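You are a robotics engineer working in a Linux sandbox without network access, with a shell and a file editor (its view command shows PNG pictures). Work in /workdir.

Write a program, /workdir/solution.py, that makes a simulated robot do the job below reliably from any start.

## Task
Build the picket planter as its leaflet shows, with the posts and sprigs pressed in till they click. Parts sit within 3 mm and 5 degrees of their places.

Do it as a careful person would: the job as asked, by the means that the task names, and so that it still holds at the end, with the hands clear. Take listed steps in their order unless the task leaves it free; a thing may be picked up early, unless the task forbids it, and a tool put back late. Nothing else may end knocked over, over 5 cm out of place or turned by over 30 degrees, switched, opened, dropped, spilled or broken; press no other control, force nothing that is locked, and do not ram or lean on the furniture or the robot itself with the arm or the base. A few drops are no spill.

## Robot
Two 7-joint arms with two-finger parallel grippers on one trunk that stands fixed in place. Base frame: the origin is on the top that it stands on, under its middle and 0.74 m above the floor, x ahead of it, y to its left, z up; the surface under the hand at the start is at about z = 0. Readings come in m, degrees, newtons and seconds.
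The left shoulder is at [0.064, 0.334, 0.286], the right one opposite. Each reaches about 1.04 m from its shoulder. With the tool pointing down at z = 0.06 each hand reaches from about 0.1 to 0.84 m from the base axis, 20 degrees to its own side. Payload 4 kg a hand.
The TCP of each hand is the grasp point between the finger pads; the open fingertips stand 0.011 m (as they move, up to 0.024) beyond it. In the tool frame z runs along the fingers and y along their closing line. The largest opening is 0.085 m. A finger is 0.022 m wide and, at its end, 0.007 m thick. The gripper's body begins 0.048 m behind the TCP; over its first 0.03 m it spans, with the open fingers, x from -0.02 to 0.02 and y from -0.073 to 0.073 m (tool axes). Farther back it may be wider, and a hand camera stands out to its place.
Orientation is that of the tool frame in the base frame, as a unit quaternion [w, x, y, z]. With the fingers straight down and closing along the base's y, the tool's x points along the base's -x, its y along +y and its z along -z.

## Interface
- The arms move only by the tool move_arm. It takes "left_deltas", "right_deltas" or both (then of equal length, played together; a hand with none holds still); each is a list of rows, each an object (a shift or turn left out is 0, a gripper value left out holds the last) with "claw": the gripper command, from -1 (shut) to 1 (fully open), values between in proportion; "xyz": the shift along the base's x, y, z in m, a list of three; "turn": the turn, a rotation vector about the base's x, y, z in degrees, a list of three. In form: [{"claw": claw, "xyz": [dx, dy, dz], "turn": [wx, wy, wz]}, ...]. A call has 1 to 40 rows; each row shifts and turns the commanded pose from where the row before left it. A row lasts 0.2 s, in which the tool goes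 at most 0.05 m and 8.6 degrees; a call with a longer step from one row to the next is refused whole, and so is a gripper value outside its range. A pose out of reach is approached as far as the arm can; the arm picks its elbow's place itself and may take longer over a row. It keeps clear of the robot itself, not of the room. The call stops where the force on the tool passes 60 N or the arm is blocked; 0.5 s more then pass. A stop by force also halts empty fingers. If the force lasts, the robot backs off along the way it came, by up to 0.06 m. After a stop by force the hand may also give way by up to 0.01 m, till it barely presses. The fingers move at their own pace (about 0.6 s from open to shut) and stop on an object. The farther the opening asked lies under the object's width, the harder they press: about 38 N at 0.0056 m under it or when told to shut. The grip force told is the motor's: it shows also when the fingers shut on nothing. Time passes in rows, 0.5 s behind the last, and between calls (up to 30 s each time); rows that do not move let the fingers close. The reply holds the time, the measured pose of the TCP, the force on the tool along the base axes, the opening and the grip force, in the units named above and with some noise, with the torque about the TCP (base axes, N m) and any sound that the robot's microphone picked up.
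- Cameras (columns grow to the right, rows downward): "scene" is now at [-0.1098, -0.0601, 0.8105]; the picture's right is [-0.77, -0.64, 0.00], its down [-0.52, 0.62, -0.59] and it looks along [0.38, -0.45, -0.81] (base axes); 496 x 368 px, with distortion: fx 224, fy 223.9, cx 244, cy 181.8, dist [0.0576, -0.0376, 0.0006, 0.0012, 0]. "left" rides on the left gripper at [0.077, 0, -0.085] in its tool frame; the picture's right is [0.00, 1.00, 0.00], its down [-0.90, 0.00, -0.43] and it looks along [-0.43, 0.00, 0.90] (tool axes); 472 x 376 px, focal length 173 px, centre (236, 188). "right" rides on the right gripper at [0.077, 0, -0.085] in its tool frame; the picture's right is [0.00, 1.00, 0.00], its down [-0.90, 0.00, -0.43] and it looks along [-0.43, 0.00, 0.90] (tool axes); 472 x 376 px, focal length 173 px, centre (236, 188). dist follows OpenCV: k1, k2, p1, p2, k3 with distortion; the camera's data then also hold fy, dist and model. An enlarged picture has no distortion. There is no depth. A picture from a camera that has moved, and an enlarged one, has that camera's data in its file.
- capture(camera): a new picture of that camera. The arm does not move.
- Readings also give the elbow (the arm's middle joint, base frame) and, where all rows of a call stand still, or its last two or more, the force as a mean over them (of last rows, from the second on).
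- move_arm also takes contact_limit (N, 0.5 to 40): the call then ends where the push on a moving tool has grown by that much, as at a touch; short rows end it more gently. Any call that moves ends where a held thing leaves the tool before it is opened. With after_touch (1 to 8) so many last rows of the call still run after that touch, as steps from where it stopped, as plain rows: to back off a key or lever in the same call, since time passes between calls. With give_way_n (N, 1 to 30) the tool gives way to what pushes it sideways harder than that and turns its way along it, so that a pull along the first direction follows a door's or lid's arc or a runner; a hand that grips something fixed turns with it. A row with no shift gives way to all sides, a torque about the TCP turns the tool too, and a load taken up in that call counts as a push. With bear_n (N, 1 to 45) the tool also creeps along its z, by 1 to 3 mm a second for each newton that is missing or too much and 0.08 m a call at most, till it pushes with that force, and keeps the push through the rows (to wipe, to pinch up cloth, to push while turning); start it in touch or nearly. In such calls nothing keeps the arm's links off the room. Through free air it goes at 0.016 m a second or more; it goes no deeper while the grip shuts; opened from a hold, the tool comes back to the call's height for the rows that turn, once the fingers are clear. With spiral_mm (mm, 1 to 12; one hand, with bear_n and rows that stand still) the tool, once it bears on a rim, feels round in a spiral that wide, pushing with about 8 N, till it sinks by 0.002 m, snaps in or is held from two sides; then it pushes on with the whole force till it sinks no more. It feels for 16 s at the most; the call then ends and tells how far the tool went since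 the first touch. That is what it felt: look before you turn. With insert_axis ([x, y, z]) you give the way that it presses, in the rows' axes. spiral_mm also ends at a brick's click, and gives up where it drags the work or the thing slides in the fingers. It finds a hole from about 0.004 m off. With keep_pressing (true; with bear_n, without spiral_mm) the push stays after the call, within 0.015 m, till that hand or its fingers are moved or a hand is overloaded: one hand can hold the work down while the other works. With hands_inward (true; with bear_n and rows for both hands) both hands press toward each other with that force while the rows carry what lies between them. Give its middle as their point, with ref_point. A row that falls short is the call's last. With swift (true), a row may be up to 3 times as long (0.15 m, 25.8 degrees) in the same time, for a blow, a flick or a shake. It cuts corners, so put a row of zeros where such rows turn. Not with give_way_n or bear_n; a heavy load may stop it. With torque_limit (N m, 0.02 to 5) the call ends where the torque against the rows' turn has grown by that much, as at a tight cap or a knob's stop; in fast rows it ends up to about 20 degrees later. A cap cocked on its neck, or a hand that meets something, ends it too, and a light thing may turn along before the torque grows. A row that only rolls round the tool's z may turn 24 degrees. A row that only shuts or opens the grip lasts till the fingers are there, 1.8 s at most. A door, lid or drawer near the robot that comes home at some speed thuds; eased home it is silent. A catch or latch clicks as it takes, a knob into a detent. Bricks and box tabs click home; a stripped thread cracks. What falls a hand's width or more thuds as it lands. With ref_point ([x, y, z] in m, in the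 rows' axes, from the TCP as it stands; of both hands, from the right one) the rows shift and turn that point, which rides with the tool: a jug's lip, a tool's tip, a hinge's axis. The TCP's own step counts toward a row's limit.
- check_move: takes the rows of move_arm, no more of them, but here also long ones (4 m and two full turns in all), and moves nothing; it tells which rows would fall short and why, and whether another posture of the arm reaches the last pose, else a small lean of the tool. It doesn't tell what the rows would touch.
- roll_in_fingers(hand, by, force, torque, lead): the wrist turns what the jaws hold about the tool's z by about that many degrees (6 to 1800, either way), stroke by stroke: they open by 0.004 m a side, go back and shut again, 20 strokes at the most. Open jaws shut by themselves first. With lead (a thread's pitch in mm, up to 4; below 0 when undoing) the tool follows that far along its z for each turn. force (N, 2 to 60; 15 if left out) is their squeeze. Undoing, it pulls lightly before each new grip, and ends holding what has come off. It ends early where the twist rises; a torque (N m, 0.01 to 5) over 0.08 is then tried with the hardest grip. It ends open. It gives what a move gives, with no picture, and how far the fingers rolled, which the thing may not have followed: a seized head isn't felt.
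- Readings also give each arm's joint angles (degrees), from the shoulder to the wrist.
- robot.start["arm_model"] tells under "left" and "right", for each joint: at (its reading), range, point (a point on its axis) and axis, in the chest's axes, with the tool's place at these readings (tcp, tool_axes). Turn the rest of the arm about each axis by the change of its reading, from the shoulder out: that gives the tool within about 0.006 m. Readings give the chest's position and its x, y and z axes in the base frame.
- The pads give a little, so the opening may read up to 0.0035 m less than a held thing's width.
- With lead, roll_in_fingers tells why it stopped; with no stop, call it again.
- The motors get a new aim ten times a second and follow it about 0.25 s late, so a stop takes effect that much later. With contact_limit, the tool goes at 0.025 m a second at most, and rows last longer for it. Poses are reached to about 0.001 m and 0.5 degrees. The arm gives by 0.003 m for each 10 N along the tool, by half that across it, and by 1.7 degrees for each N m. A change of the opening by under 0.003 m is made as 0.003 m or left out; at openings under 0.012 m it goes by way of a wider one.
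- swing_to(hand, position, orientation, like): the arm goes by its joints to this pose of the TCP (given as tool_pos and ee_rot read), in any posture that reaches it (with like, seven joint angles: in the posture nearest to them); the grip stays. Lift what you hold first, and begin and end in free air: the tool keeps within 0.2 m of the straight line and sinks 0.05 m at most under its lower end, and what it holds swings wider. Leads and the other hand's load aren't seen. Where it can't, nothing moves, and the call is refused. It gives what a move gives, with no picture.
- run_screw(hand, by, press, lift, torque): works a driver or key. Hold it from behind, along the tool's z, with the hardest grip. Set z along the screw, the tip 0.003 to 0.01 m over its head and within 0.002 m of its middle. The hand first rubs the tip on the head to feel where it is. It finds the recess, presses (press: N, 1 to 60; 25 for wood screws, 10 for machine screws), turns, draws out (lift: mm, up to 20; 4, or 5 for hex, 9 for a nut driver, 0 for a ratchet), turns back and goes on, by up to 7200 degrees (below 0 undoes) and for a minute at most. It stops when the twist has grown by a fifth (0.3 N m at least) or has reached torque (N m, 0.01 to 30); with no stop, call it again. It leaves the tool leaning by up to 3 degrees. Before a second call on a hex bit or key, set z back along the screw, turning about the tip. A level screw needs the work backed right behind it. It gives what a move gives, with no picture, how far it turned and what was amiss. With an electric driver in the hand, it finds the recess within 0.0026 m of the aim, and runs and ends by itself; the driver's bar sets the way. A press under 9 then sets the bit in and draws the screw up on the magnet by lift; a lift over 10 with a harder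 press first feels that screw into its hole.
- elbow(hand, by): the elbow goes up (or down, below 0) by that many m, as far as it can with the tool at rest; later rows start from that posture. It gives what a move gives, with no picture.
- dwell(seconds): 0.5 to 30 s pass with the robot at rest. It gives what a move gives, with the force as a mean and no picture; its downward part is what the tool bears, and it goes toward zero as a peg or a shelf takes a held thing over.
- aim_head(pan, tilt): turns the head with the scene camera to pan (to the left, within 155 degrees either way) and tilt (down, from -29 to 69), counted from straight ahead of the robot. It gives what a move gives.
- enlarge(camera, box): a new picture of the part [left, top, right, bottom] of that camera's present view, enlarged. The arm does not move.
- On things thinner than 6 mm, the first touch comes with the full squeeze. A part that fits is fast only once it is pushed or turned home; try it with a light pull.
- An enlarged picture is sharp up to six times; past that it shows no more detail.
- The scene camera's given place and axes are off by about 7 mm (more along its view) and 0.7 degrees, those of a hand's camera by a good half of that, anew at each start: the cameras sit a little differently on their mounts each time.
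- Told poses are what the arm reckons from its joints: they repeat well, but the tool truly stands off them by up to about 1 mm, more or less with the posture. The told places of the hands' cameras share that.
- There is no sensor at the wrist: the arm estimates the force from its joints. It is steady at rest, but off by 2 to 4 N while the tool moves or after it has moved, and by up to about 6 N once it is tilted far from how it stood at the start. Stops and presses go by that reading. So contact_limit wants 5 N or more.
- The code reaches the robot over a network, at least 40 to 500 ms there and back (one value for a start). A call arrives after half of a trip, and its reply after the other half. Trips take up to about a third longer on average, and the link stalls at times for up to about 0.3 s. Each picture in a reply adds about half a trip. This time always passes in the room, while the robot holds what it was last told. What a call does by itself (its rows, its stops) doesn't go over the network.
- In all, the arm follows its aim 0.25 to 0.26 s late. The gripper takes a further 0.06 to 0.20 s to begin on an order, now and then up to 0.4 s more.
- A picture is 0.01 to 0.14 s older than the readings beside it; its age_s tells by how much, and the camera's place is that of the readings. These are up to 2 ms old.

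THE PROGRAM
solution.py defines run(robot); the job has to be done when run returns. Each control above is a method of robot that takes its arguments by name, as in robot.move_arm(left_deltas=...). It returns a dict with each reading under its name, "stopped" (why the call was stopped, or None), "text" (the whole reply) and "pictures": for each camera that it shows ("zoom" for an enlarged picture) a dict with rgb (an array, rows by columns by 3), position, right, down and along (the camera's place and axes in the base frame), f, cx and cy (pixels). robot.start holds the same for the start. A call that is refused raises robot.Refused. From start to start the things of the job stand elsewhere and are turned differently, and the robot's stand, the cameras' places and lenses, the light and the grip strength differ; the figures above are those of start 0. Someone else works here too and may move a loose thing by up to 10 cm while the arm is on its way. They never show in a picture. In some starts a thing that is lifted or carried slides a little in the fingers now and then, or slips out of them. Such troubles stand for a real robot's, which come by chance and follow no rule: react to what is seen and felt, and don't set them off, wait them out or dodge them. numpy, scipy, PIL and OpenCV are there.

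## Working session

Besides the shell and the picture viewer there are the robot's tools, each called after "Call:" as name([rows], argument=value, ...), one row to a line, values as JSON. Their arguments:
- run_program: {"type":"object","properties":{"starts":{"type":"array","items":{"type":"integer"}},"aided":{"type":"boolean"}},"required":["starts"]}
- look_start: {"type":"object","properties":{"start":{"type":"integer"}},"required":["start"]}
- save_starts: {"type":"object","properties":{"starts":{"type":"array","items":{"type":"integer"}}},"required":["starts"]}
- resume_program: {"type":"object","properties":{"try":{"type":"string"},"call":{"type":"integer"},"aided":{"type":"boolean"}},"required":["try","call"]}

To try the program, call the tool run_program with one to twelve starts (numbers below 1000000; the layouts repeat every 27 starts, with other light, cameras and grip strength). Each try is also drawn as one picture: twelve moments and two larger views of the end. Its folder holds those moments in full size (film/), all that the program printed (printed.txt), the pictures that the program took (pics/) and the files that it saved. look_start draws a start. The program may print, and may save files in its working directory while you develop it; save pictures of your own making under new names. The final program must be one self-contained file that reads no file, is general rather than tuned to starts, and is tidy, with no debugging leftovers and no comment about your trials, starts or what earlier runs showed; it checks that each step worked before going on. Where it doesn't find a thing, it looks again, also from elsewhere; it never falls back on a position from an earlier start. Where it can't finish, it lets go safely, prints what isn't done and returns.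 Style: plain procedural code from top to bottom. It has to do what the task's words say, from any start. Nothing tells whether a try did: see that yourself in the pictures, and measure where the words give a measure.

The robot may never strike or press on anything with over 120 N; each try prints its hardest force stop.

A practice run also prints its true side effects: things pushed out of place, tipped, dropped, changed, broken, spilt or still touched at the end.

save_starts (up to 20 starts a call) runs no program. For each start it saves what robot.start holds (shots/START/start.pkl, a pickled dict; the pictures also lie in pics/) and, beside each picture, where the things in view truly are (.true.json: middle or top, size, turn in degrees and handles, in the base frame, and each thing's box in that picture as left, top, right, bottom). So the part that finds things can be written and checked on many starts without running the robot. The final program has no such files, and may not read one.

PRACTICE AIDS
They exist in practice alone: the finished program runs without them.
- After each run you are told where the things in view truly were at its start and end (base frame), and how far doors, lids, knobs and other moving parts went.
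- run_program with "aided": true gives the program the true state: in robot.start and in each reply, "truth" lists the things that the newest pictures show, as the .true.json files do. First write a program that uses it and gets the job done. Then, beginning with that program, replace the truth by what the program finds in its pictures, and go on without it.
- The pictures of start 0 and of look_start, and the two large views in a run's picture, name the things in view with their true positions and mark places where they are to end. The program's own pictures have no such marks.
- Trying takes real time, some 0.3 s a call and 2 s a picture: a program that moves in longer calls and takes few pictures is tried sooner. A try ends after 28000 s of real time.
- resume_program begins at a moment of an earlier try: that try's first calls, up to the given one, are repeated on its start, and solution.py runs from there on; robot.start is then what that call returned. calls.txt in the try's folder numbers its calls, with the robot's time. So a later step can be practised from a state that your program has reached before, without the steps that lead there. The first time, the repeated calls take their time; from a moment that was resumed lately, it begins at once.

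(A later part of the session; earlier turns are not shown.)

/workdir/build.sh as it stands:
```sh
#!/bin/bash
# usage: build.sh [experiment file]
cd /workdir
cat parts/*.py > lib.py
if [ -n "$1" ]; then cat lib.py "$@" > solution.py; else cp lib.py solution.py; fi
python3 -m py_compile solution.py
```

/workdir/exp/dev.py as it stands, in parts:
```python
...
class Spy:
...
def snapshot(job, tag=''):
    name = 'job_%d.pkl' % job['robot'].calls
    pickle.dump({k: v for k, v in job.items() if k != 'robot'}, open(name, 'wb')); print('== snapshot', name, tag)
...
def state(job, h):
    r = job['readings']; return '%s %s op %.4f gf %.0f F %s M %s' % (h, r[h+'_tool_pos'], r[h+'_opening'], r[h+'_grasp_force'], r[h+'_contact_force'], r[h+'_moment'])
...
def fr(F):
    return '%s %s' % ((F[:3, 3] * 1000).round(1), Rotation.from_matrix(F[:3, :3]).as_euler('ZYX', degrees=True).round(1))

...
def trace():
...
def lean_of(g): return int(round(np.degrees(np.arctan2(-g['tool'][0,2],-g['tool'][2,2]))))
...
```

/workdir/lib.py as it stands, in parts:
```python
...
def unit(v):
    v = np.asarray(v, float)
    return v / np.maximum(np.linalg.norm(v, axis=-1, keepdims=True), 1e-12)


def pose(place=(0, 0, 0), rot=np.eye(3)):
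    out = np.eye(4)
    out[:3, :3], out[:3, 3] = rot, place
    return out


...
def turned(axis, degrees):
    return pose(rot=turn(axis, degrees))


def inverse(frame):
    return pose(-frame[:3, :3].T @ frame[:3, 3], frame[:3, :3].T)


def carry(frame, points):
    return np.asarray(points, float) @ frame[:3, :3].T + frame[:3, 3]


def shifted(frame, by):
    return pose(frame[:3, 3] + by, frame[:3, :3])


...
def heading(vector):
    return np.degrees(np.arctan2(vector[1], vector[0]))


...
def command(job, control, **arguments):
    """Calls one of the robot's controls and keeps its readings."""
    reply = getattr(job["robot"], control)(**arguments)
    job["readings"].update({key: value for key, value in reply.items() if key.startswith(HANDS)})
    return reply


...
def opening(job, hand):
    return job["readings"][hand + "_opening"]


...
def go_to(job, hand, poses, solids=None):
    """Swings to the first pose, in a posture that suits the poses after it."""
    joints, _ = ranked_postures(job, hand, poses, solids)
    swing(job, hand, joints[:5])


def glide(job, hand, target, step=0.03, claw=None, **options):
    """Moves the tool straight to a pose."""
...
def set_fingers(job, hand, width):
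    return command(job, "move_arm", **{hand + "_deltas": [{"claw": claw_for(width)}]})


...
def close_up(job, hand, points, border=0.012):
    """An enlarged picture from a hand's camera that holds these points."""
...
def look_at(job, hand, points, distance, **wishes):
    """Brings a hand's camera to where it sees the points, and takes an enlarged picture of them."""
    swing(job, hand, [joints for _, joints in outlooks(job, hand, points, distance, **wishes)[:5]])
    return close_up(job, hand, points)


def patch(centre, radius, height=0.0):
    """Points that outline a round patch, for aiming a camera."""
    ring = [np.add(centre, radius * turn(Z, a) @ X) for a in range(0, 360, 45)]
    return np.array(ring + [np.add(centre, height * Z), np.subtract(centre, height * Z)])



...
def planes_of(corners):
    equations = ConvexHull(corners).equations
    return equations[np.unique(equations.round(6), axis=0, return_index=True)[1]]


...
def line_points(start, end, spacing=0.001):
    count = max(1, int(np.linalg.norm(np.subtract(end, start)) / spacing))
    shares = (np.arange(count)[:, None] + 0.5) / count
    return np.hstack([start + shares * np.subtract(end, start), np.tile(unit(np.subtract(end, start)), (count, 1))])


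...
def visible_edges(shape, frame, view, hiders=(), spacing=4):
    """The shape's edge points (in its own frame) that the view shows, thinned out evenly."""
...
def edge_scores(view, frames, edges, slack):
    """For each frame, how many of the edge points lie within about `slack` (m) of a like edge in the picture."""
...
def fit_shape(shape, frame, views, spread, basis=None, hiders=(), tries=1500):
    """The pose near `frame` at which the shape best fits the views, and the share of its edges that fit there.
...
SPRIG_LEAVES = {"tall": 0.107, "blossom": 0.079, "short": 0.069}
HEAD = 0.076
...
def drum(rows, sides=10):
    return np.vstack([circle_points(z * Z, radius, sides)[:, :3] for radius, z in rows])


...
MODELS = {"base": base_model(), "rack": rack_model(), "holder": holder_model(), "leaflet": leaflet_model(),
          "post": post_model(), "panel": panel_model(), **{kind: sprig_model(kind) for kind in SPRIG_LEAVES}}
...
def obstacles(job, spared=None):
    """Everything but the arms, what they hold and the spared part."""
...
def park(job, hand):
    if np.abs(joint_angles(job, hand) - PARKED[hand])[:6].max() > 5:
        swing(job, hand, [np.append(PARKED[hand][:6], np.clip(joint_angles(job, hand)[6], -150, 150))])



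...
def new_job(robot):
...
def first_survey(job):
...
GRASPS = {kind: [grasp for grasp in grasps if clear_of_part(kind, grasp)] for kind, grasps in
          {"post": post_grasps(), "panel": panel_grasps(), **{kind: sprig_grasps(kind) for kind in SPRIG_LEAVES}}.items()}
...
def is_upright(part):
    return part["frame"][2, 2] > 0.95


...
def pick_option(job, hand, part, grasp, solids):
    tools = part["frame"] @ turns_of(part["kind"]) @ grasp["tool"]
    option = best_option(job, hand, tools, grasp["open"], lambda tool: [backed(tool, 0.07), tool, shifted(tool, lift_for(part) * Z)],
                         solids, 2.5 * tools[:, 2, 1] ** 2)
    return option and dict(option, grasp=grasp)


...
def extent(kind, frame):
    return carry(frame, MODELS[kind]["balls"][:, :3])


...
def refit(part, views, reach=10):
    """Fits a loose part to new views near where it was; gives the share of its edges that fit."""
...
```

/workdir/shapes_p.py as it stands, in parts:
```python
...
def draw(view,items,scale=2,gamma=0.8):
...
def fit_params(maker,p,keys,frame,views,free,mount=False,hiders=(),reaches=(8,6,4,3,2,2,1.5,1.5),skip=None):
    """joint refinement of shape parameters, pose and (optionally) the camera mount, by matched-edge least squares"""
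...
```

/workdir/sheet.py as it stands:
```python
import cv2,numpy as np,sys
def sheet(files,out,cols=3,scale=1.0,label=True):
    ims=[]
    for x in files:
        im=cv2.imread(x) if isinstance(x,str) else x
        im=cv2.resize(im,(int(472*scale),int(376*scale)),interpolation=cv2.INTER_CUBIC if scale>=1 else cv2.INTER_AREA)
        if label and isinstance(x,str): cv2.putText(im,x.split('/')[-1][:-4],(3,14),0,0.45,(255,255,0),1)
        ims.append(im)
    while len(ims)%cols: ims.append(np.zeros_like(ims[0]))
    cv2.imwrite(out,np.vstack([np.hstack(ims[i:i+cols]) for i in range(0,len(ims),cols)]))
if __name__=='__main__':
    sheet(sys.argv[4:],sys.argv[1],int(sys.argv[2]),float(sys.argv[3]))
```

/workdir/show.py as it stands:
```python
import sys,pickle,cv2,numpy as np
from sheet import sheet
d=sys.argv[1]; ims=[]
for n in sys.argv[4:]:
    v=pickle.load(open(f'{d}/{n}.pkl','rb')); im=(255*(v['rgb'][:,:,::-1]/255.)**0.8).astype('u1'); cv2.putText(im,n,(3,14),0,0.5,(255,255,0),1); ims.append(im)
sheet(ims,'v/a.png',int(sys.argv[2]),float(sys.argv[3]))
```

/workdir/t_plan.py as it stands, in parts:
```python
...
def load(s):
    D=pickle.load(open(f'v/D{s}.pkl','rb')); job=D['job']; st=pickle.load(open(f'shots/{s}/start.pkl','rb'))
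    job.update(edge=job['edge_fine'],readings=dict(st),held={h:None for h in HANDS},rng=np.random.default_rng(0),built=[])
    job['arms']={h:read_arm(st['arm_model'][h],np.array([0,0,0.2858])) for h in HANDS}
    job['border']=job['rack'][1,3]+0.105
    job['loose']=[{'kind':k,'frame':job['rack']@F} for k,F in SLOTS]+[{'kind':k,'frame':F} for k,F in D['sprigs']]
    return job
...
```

View /workdir/runs/020_start0/film.png

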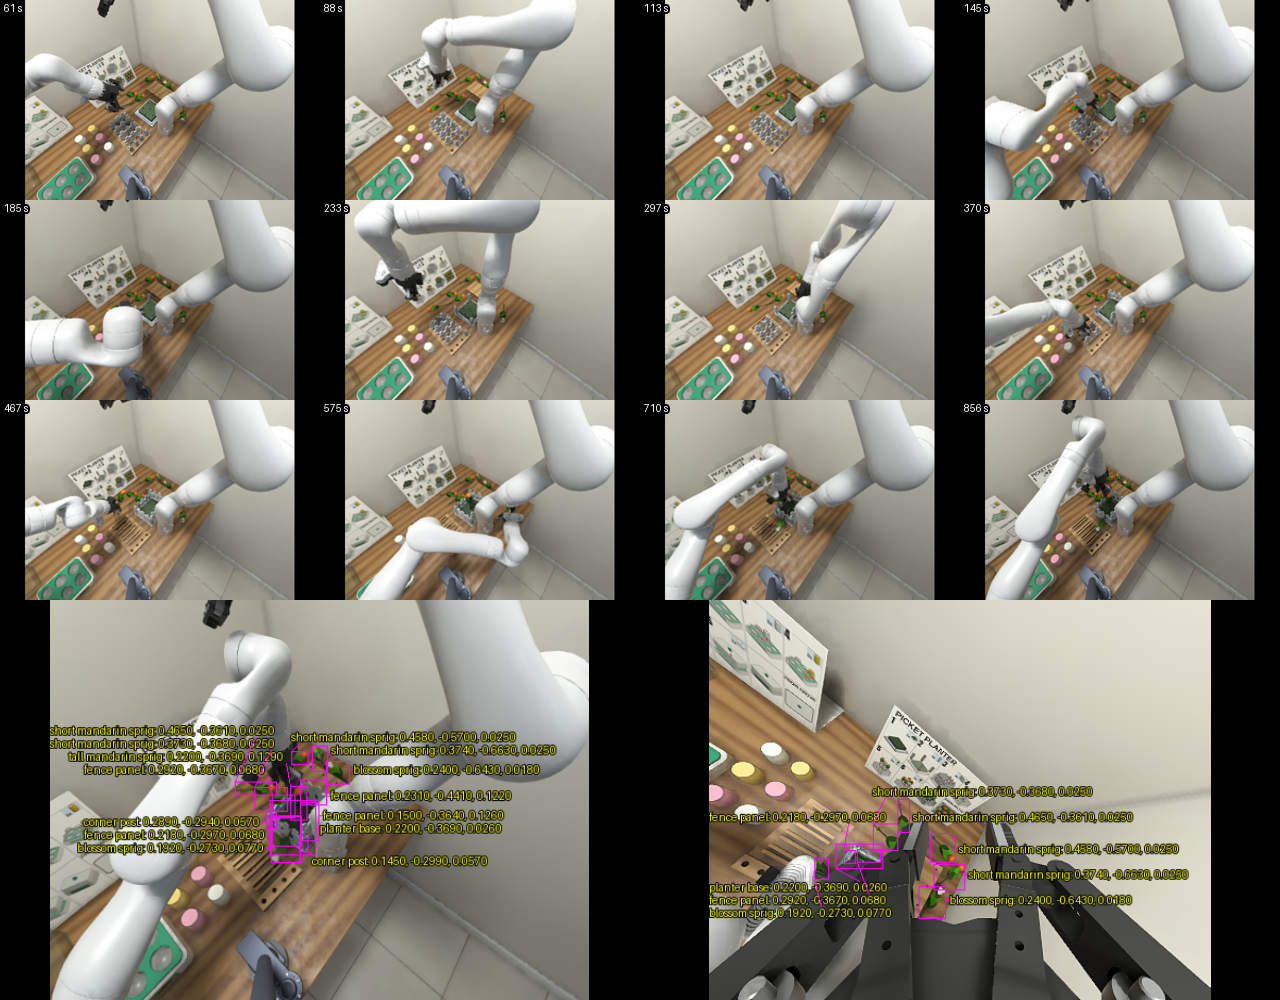

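```bash
cd /workdir && head -8 runs/020_start0/printed.txt | cut -c1-250; ls runs/020_start0 runs/020_start0/film
```

```text
  grip #316 [-1.  -4.  -0.8] [ 0.   0.1 -1.1] share 0.36 op 0.0208 err [ 2.6 -2.7 -1.1] tilt 2/1
  aim [ 220.1 -368.5    0. ] [91.8  0.   0. ] to go [  1.6 -19.8 -98. ] [ 0.  -0.9  0.1]
[{'name': 'tall mandarin sprig', 'centre': [0.22, -0.369, 0.129], 'size': [0.052, 0.052, 0.197], 'yaw': 106.0, 'tilt': 0, 'foot_top_z': [0.03, 0.227]}, {'name': 'blossom sprig', 'centre': [0.24, -0.643, 0.018], 'size': [0.052, 0.052, 0.165], 'yaw': 8
err [ 0.0037 -0.0021 -0.0013]
   #320 move_arm t=616 stopped=stopped in row 11 (left hand): the force on the tool changed by as much as was asked; the commanded pose now lies on the row's line, as far along as the tool got None
left 0.019276955870393436 left [0.2234, -0.3141, 0.224] op 0.0204 gf 38 F [-0.2, -0.8, -2.3] M [-0.27, -0.19, 0.19] False left [0.2234, -0.3189, 0.2237] op 0.0204 gf 38 F [0.1, 0.8, 17.0] M [-0.21, -0.32, 0.06]
== snapshot job_332.pkl 
9 tips at 0.168 [0.0, 0.0, 0.0, 0.0] left [0.2179, -0.3145, 0.2223] op 0.0000 gf 28 F [-0.1, -1.2, -0.4] M [0.0, -0.19, 0.1]
runs/020_start0:
calls.txt
film
film.png
job_332.pkl
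pics
printed.txt
solution.py
v316.pkl
v318.pkl

runs/020_start0/film:
00_61s.png
01_88s.png
02_113s.png
03_145s.png
04_185s.png
05_233s.png
06_297s.png
07_370s.png
08_467s.png
09_575s.png
10_710s.png
11_856s.png
```

```bash
cd /workdir && python3 - <<'EOF'
import pickle
for s in (1,9,19,23):
    D=pickle.load(open(f'v/D{s}.pkl','rb')); print(s,[(k,F[:2,3].round(2).tolist()) for k,F in D['sprigs'] if F[2,2]>0.9])
EOF
cat > exp/e12.py <<'EOF'
def run(robot):
    trace()
    job = new_job(Spy(robot)); first_survey(job); snapshot(job); hand = 'right'; park(job, 'left'); seen = set()
    for part in job['loose'][8:]:
        head = part['kind'] == 'blossom'
        if not is_upright(part) or head in seen: continue
        seen.add(head); kind = part['kind']; top = SPRIG_LEAVES[kind] + HEAD; views = []
        for k in range(4):
            views.append(look_at(job, hand, patch(carry(part['frame'], (top - 0.02) * Z), 0.03, 0.03), 0.15, unlike=views, slant=(52, 40, 52, 10)[k]))
        snapshot(job, kind); print(kind, fr(part['frame']), [t for t in job['robot'].truth if 'sprig' in t['name'] and t['tilt'] < 10])
        o = pick_option(job, hand, part, [g for g in GRASPS[kind] if lean_of(g) == 0][0], obstacles(job, part))
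        set_fingers(job, hand, 0.045); go_to(job, hand, o['way']); refit(part, views + [close_up(job, hand, extent(kind, part['frame']))]); F = part['frame']
        for h in (0.009, 0.006, 0.003, 0, -0.004, -0.008, -0.012, -0.017, -0.022, -0.028):
            r = glide(job, hand, pose(carry(F, (top + h + 0.0238) * Z), o['tool'][:3, :3]), 0.004, contact_limit=7); set_fingers(job, hand, 0); ops = [opening(job, hand)]
            for s in (1, 4): command(job, 'dwell', seconds=s); ops.append(opening(job, hand))
            print(kind, 'tips at', h, ops, state(job, hand)); set_fingers(job, hand, 0.045)
            if r['stopped']: break
        glide(job, hand, shifted(job['aim'][hand], 0.08 * Z))
    r = glide(job, hand, shifted(job['aim'][hand], (0.6, 0, 0.5))); print(r['text'][:420], r['stopped'])
EOF
./build.sh exp/dev.py exp/e12.py
```

```text
1 [('blossom', [0.27, -0.63])]
9 [('short', [0.23, -0.27])]
19 [('tall', [0.33, -0.53])]
23 [('short', [0.28, -0.54]), ('blossom', [0.32, -0.47])]
```

Call:
run_program(starts=[23], aided=true)

```text
start 23: the program ran to its end; ended at 285 s after 136 calls; force stops 0; side effects: none; picture: runs/021_start23/film.png
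truly, at the start (base frame, m): planter base middle [0.249, -0.323, 0.026], turned -168.0 degrees; fence panel middle [0.203, -0.118, 0.053], turned -92.0 degrees; fence panel middle [0.253, -0.12, 0.053], turned -92.0 degrees; fence panel middle [0.303, -0.122, 0.053], turned -92.0 degrees; fence panel middle [0.353, -0.123, 0.053], turned -92.0 degrees; corner post middle [0.15, -0.054, 0.058], turned -92.0 degrees; corner post middle [0.149, -0.096, 0.058], turned -92.0 degrees; corner post middle [0.147, -0.138, 0.058], turned -92.0 degrees; corner post middle [0.146, -0.18, 0.058], turned -92.0 degrees; tall mandarin sprig middle [0.508, -0.444, 0.017], turned -17.0 degrees; blossom sprig middle [0.078, -0.563, 0.018], turned -124.0 degrees; blossom sprig middle [0.315, -0.475, 0.089], turned 90.0 degrees; short mandarin sprig middle [0.51, -0.552, 0.025], turned -36.0 degrees; short mandarin sprig middle [0.28, -0.545, 0.086], turned 90.0 degrees; short mandarin sprig middle [0.484, -0.314, 0.025], turned -45.0 degrees; short mandarin sprig middle [0.335, -0.637, 0.025], turned -114.0 degrees
truly, at the end (base frame, m): planter base middle [0.249, -0.323, 0.026], turned -168.0 degrees; fence panel middle [0.203, -0.118, 0.053], turned -92.0 degrees; fence panel middle [0.253, -0.12, 0.053], turned -92.0 degrees; fence panel middle [0.303, -0.122, 0.053], turned -92.0 degrees; fence panel middle [0.353, -0.123, 0.053], turned -92.0 degrees; corner post middle [0.15, -0.054, 0.058], turned -92.0 degrees; corner post middle [0.149, -0.096, 0.058], turned -92.0 degrees; corner post middle [0.147, -0.138, 0.058], turned -92.0 degrees; corner post middle [0.146, -0.18, 0.058], turned -92.0 degrees; tall mandarin sprig middle [0.508, -0.444, 0.017], turned -17.0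 degrees; blossom sprig middle [0.078, -0.563, 0.018], turned -124.0 degrees; blossom sprig middle [0.315, -0.474, 0.089], turned 103.0 degrees; short mandarin sprig middle [0.51, -0.552, 0.025], turned -36.0 degrees; short mandarin sprig middle [0.28, -0.544, 0.086], turned 102.0 degrees; short mandarin sprig middle [0.484, -0.314, 0.025], turned -45.0 degrees; short mandarin sprig middle [0.335, -0.637, 0.025], turned -114.0 degrees
ight [0.2813, -0.5467, 0.1853] op 0.0000 gf 27 F [2.3, -1.3, 2.7] M [0.5, 0.4, 0.06]
short tips at -0.004 [0.0164, 0.0164, 0.0164] right [0.2823, -0.5476, 0.1845] op 0.0164 gf 34 F [0.9, -2.2, 4.7] M [0.49, 0.19, 0.0]
short tips at -0.008 [0.0221, 0.0221, 0.0221] right [0.2811, -0.5468, 0.1775] op 0.0221 gf 34 F [0.4, -0.8, 2.5] M [0.11, 0.07, 0.03]
short tips at -0.012 [0.0221, 0.0221, 0.0221] right [0.2814, -0.5468, 0.1741] op 0.0221 gf 34 F [-0.1, -1.8, 0.8] M [0.31, -0.15, -0.16]
short tips at -0.017 [0.0221, 0.0221, 0.0221] right [0.2816, -0.5471, 0.169] op 0.0221 gf 34 F [1.3, -1.3, 3.1] M [0.41, 0.2, -0.13]
short tips at -0.022 [0.0221, 0.0221, 0.0221] right [0.281, -0.5467, 0.164] op 0.0221 gf 34 F [2.3, -2.8, 3.0] M [0.69, 0.24, -0.14]
short tips at -0.028 [0.0221, 0.0221, 0.0221] right [0.2817, -0.5469, 0.1617] op 0.0221 gf 34 F [0.2, -1.8, 10.7] M [0.62, 0.46, -0.16]
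== snapshot job_110.pkl blossom
blossom [ 315.8 -474.7    7. ] [0. 0. 0.] [{'name': 'blossom sprig', 'centre': [0.315, -0.475, 0.089], 'size': [0.052, 0.052, 0.165], 'yaw': 90.0, 'tilt': 0, 'foot_top_z': [0.006, 0.172]}, {'name': 'short mandarin sprig', 'centre': [0.28, -0.544, 0.086], 'size': [0.052, 0.052, 0.159], 'yaw': 102.0, 'tilt': 1, 'foot_top_z': [0.006, 0.165]}]
  refit #114 blossom [ 323.2 -491.9    8.6] [ 0.  -4.1 -7.2] share 0.14 err [ 2.3 -6.6  1.2] tilt 0/8
blossom tips at 0.009 [0.0, 0.0, 0.0] right [0.3096, -0.4683, 0.1951] op 0.0000 gf 24 F [1.7, -2.2, 1.2] M [0.49, 0.44, 0.01]
blossom tips at 0.006 [0.0216, 0.0216, 0.0216] right [0.3101, -0.4686, 0.1918] op 0.0216 gf 34 F [2.0, -2.0, 2.1] M [0.42, 0.32, 0.05]
blossom tips at 0.003 [0.0, 0.0, 0.0] right [0.3099, -0.4699, 0.1906] op 0.0000 gf 28 F [0.4, -1.3, 9.6] M [0.38, 0.21, -0.11]
   #130 move_arm t=272 stopped=stopped in row 1 (right hand): the force on the tool changed by as much as was asked; the commanded pose now lies on the row's line, as far along as the tool got None
blossom tips at 0 [0.0, 0.0, 0.0] right [0.31, -0.4704, 0.1912] op 0.0000 gf 27 F [3.5, -2.9, 2.7] M [0.57, 0.57, -0.02]
time: 285.1
left_tool_pos: [0.3226, 0.3291, 0.664]
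left_ee_rot: [0.26, 0.701, 0.586, 0.313]
left_contact_force: [-1.3, -0.8, -0.9]
left_moment: [0.3, -0.54, -0.02]
left_opening: 0.0853
left_grasp_force: 0.0
left_joint angles: [0.6, -28.1, 0.0, 75.2, 0.6, 84.9, -80.1]
left_elbow: [-0.1379, 0.3369, 0.6567]
right_tool_pos: [0.5567, -0.47, 0.4729]
right_ee_rot: [0.005, -0.001, 1.0, 0.0]
right_contact_force: [0.6, -0.8, 0 None
```

```bash
cd /workdir && head -12 runs/021_start23/printed.txt | cut -c1-220;  ls runs/021_start23 | grep "^v" | sort -V | tail -10 | tr '\n' ' '; python3 show.py runs/021_start23 5 0.78 $(ls runs/021_start23 | grep "^v" | sort -V | tail -10 | sed 's/.pkl//')
```

```text
== snapshot job_30.pkl 
== snapshot job_41.pkl short
short [ 281.  -544.8    7. ] [0. 0. 0.] [{'name': 'blossom sprig', 'centre': [0.315, -0.475, 0.089], 'size': [0.052, 0.052, 0.165], 'yaw': 90.0, 'tilt': 0, 'foot_top_z': [0.006, 0.172]}, {'name': 'short mandarin sprig', 
  refit #45 short [ 280.5 -544.3    8.1] [-0.  -0.1 -0.1] share 0.53 err [0.4 0.8 1.6] tilt 0/0
short tips at 0.009 [0.0, 0.0, 0.0] right [0.2796, -0.545, 0.1872] op 0.0000 gf 24 F [1.2, -1.7, 0.8] M [0.54, 0.2, -0.02]
short tips at 0.006 [0.0, 0.0, 0.0] right [0.2795, -0.5448, 0.1841] op 0.0000 gf 24 F [0.8, -0.1, 1.5] M [0.18, 0.23, -0.12]
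   #57 move_arm t=116 stopped=stopped in row 1 (right hand): the held thing left the tool; the commanded pose is now the measured one None
short tips at 0.003 [0.0, 0.0, 0.0] right [0.2809, -0.5463, 0.1865] op 0.0000 gf 24 F [2.0, -2.3, 0.2] M [0.49, 0.45, -0.01]
   #62 move_arm t=125 stopped=stopped in row 1 (right hand): the held thing left the tool; the commanded pose is now the measured one None
short tips at 0 [0.0, 0.0, 0.0] right [0.2813, -0.5467, 0.1853] op 0.0000 gf 27 F [2.3, -1.3, 2.7] M [0.5, 0.4, 0.06]
short tips at -0.004 [0.0164, 0.0164, 0.0164] right [0.2823, -0.5476, 0.1845] op 0.0164 gf 34 F [0.9, -2.2, 4.7] M [0.49, 0.19, 0.0]
short tips at -0.008 [0.0221, 0.0221, 0.0221] right [0.2811, -0.5468, 0.1775] op 0.0221 gf 34 F [0.4, -0.8, 2.5] M [0.11, 0.07, 0.03]
v33.pkl v35.pkl v38.pkl v41.pkl v45.pkl v99.pkl v102.pkl v107.pkl v110.pkl v114.pkl 
```

View /workdir/v/a.png

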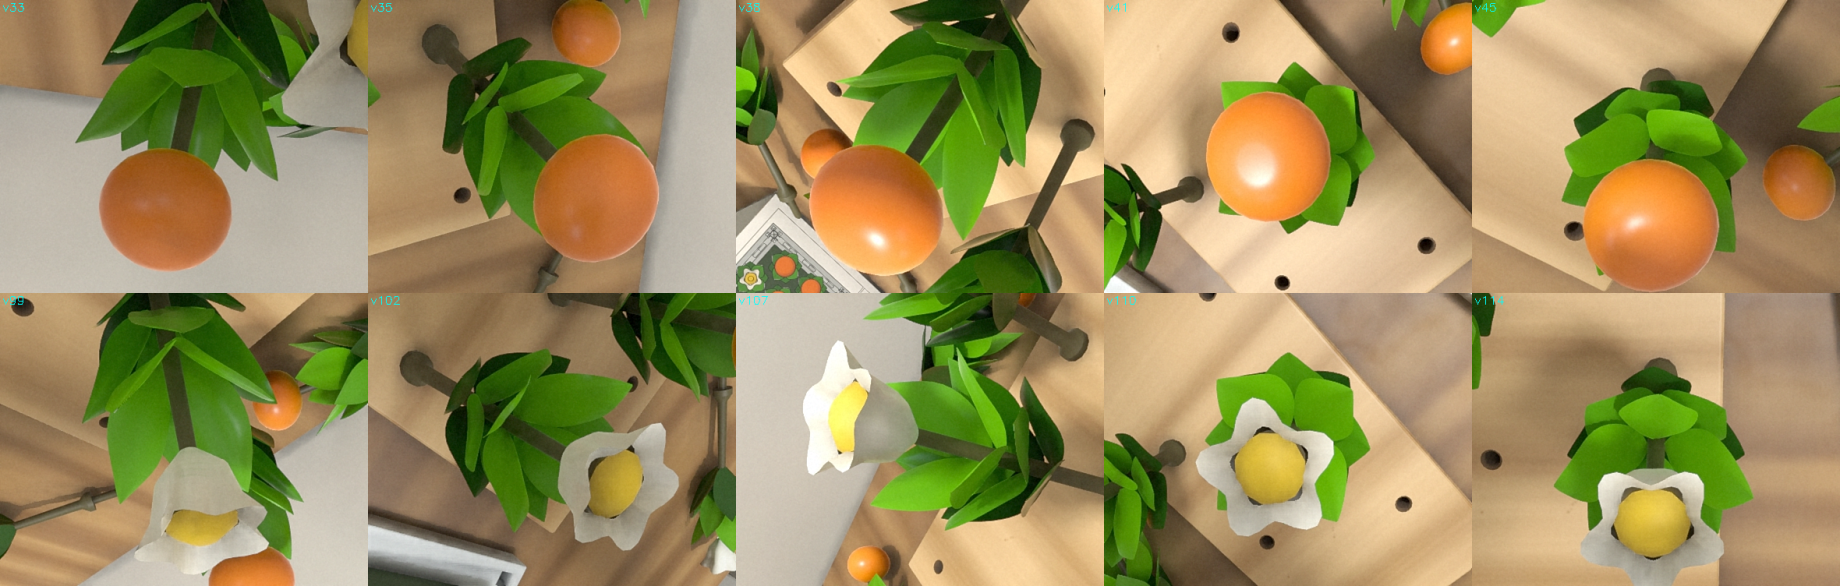

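```bash
cd /workdir && cat > t_bell.py <<'EOF'
from lib import *
from shapes_p import draw, fit_params
from sheet import sheet
import pickle
d='runs/021_start23/'
V=[pickle.load(open(d+n+'.pkl','rb')) for n in ('v99','v102','v107','v110','v114')]
def loop(points): return np.hstack([points, unit(np.roll(points,-1,0)-np.roll(points,1,0))])
def prof(rows): return np.vstack([line_points((*a,0),(*b,0),0.0006)[:,:2] for a,b in zip(rows,rows[1:])])
def seg(a,b,n): return np.linspace(a,b,n,endpoint=False)
def maker(p):
    a=np.arange(120)*np.pi/60; lobe=np.cos(5*a)
    r=p['R']+p['A']*lobe+p['A2']*np.cos(10*a)
    rim=loop(np.column_stack([r*np.cos(a),r*np.sin(a),p['H']+p['B']*lobe]))
    cup=np.vstack([seg((p['r0'],.1425),(p['r1'],.146),8),seg((p['r1'],.146),(p['r2'],.151),8),seg((p['r2'],.151),(p['r3'],.157),8)])
    t=np.radians(np.arange(-10,90,4)); ball=np.column_stack([p['br']*np.cos(t),p['bz']+p['bh']*np.sin(t)])
    S=MODELS['blossom']['shape']
    return {'pieces':S['pieces'][:4]+[planes_of(drum([(0.004,.1425),(.0085,.149),(.0095,.157)]))],'edges':np.vstack([S['edges'],rim]),'turned':S['turned'][:-1]+[cup,ball]}
p=dict(R=.0148,A=.0026,A2=0.,H=.165,B=0.,r0=.004,r1=.0078,r2=.0098,r3=.011,br=.0088,bz=.160,bh=.006)
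F0=pose((.3153,-.4748,.0065)); sh=maker(p)
F,s=max((fit_shape(sh,F0@turned(Z,a),V,(2,2,2,.5,.5,6),F0@pose(.155*Z),tries=300) for a in range(0,72,9)),key=lambda f:f[1]); print(s,F[:3,3],heading(F[:3,0]))
for it in range(2):
    for v in V:
        G,s=fit_shape(maker(p),F,[v],(.7,.7,.7,.01,.01,.01),tries=20); v['frame']=F@inverse(G)@v['frame']; print(round(s,2),end=' ')
    p,F,E=fit_params(maker,p,list(p),F,V,[0,1,5],reaches=(6,4,3,2,2))
sheet([draw(v,[(maker(p),F)],3) for v in V],'v/a.png',3,1.3)
EOF
python3 t_bell.py | sed 's/np.float64//g'
```

```text
0.360392506690455 [ 0.31517102 -0.47375188  0.00762125] 71.36767691364335
0.35 0.45 0.59 0.6 0.36 {'R': (14.57), 'A': (2.75), 'A2': (0.02), 'H': (165.1), 'B': (-0.02), 'r0': (4.06), 'r1': (7.86), 'r2': (9.86), 'r3': (11.06), 'br': (8.86), 'bz': (160.06), 'bh': (6.06)} n 836 med 0.42 pose [ 315.2 -473.7    7.6] [ 7.22e+01 -2.90e-01  3.00e-02]
0.48 0.53 0.63 0.81 0.61 {'R': (14.56), 'A': (2.75), 'A2': (0.01), 'H': (165.1), 'B': (-0.03), 'r0': (4.11), 'r1': (7.91), 'r2': (9.91), 'r3': (11.11), 'br': (8.91), 'bz': (160.11), 'bh': (6.11)} n 829 med 0.37 pose [ 315.2 -473.7    7.6] [ 7.217e+01 -2.900e-01  3.000e-02]
```

View /workdir/v/a.png

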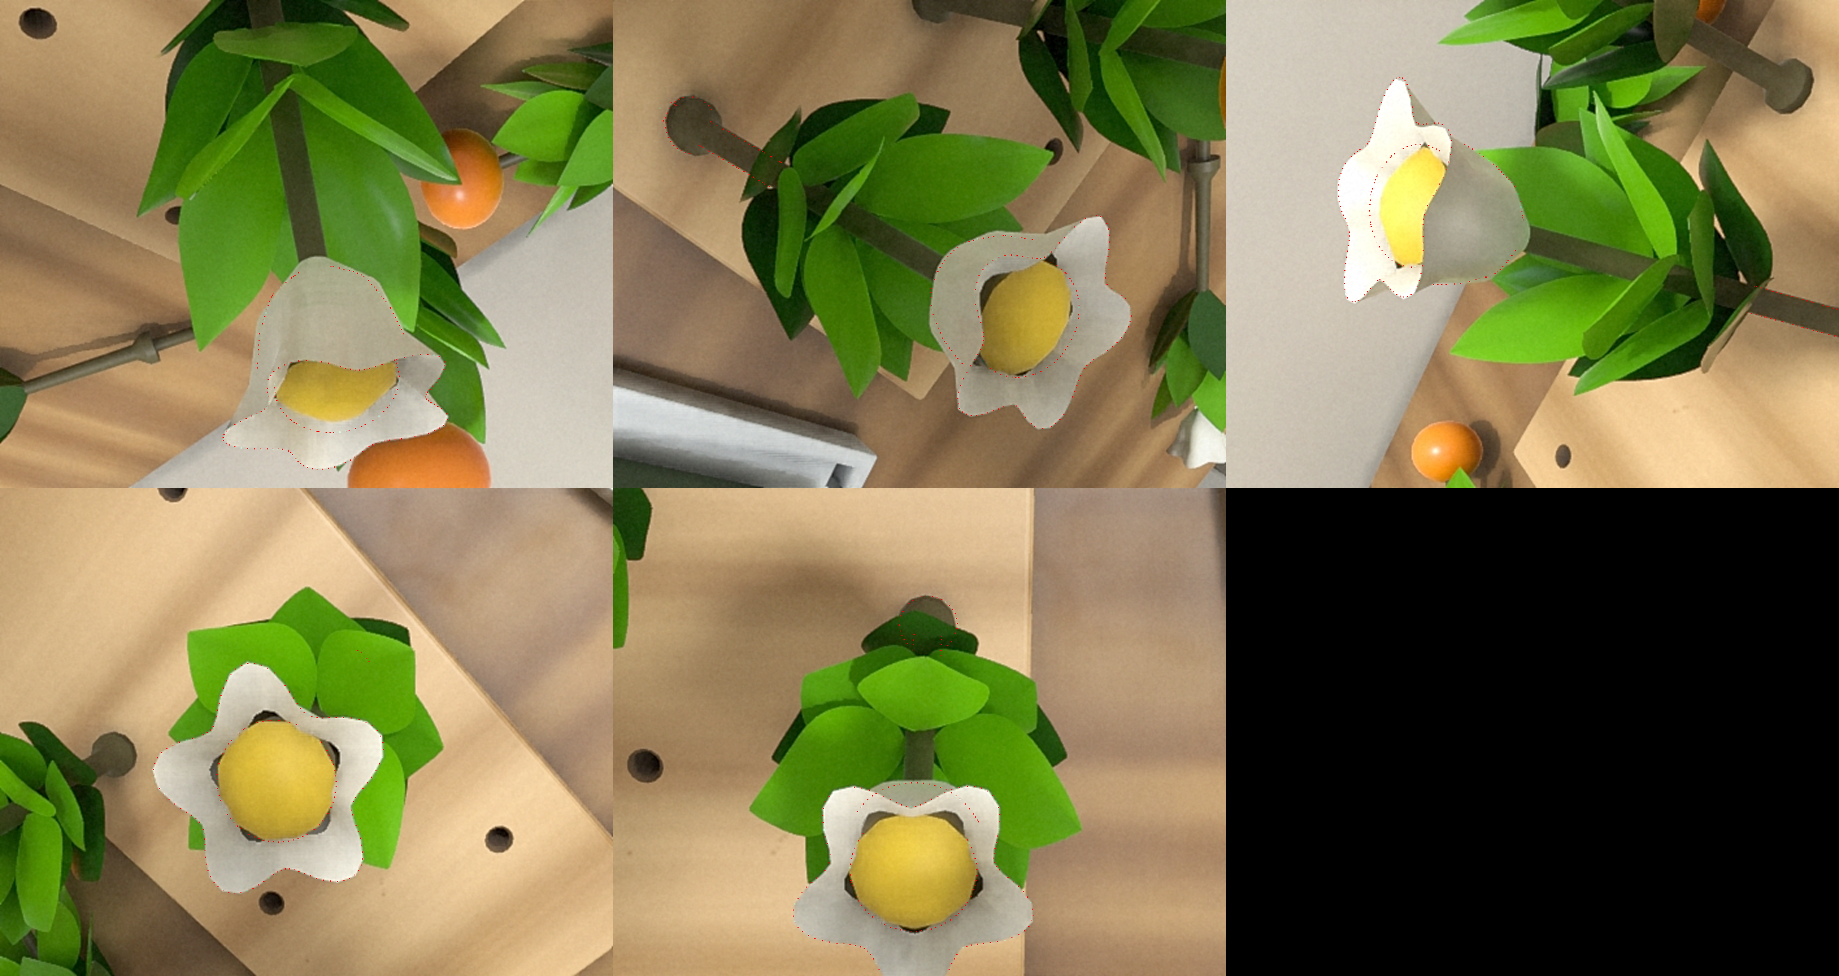

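```bash
cd /workdir && cat >> t_bell.py <<'EOF'
def score(p):
    sh=maker(p); sh=dict(sh,edges=np.empty((0,6)),turned=sh['turned'][-2:]); tot=0
    for v in V:
        e=visible_edges(sh,F,v,spacing=3)
        if len(e): tot+=edge_scores(v,F[None],e,0.0003)[0]
    return tot
for step in (.001,.0005,.00025):
  for rep in range(2):
    for k in ('br','bz','bh','r0','r1','r2','r3'):
        p[k]=max((p[k]+i*step for i in (-2,-1,0,1,2)),key=lambda x:score(dict(p,**{k:x})))
print({k:round(1000*float(v),2) for k,v in p.items()})
sheet([draw(v,[(maker(p),F)],3) for v in V],'v/a.png',3,1.3)
EOF
python3 t_bell.py | tail -1
```

```text
{'R': 14.56, 'A': 2.75, 'A2': 0.01, 'H': 165.1, 'B': -0.03, 'r0': 4.61, 'r1': 8.16, 'r2': 10.91, 'r3': 9.36, 'br': 8.91, 'bz': 158.11, 'bh': 6.11}
```

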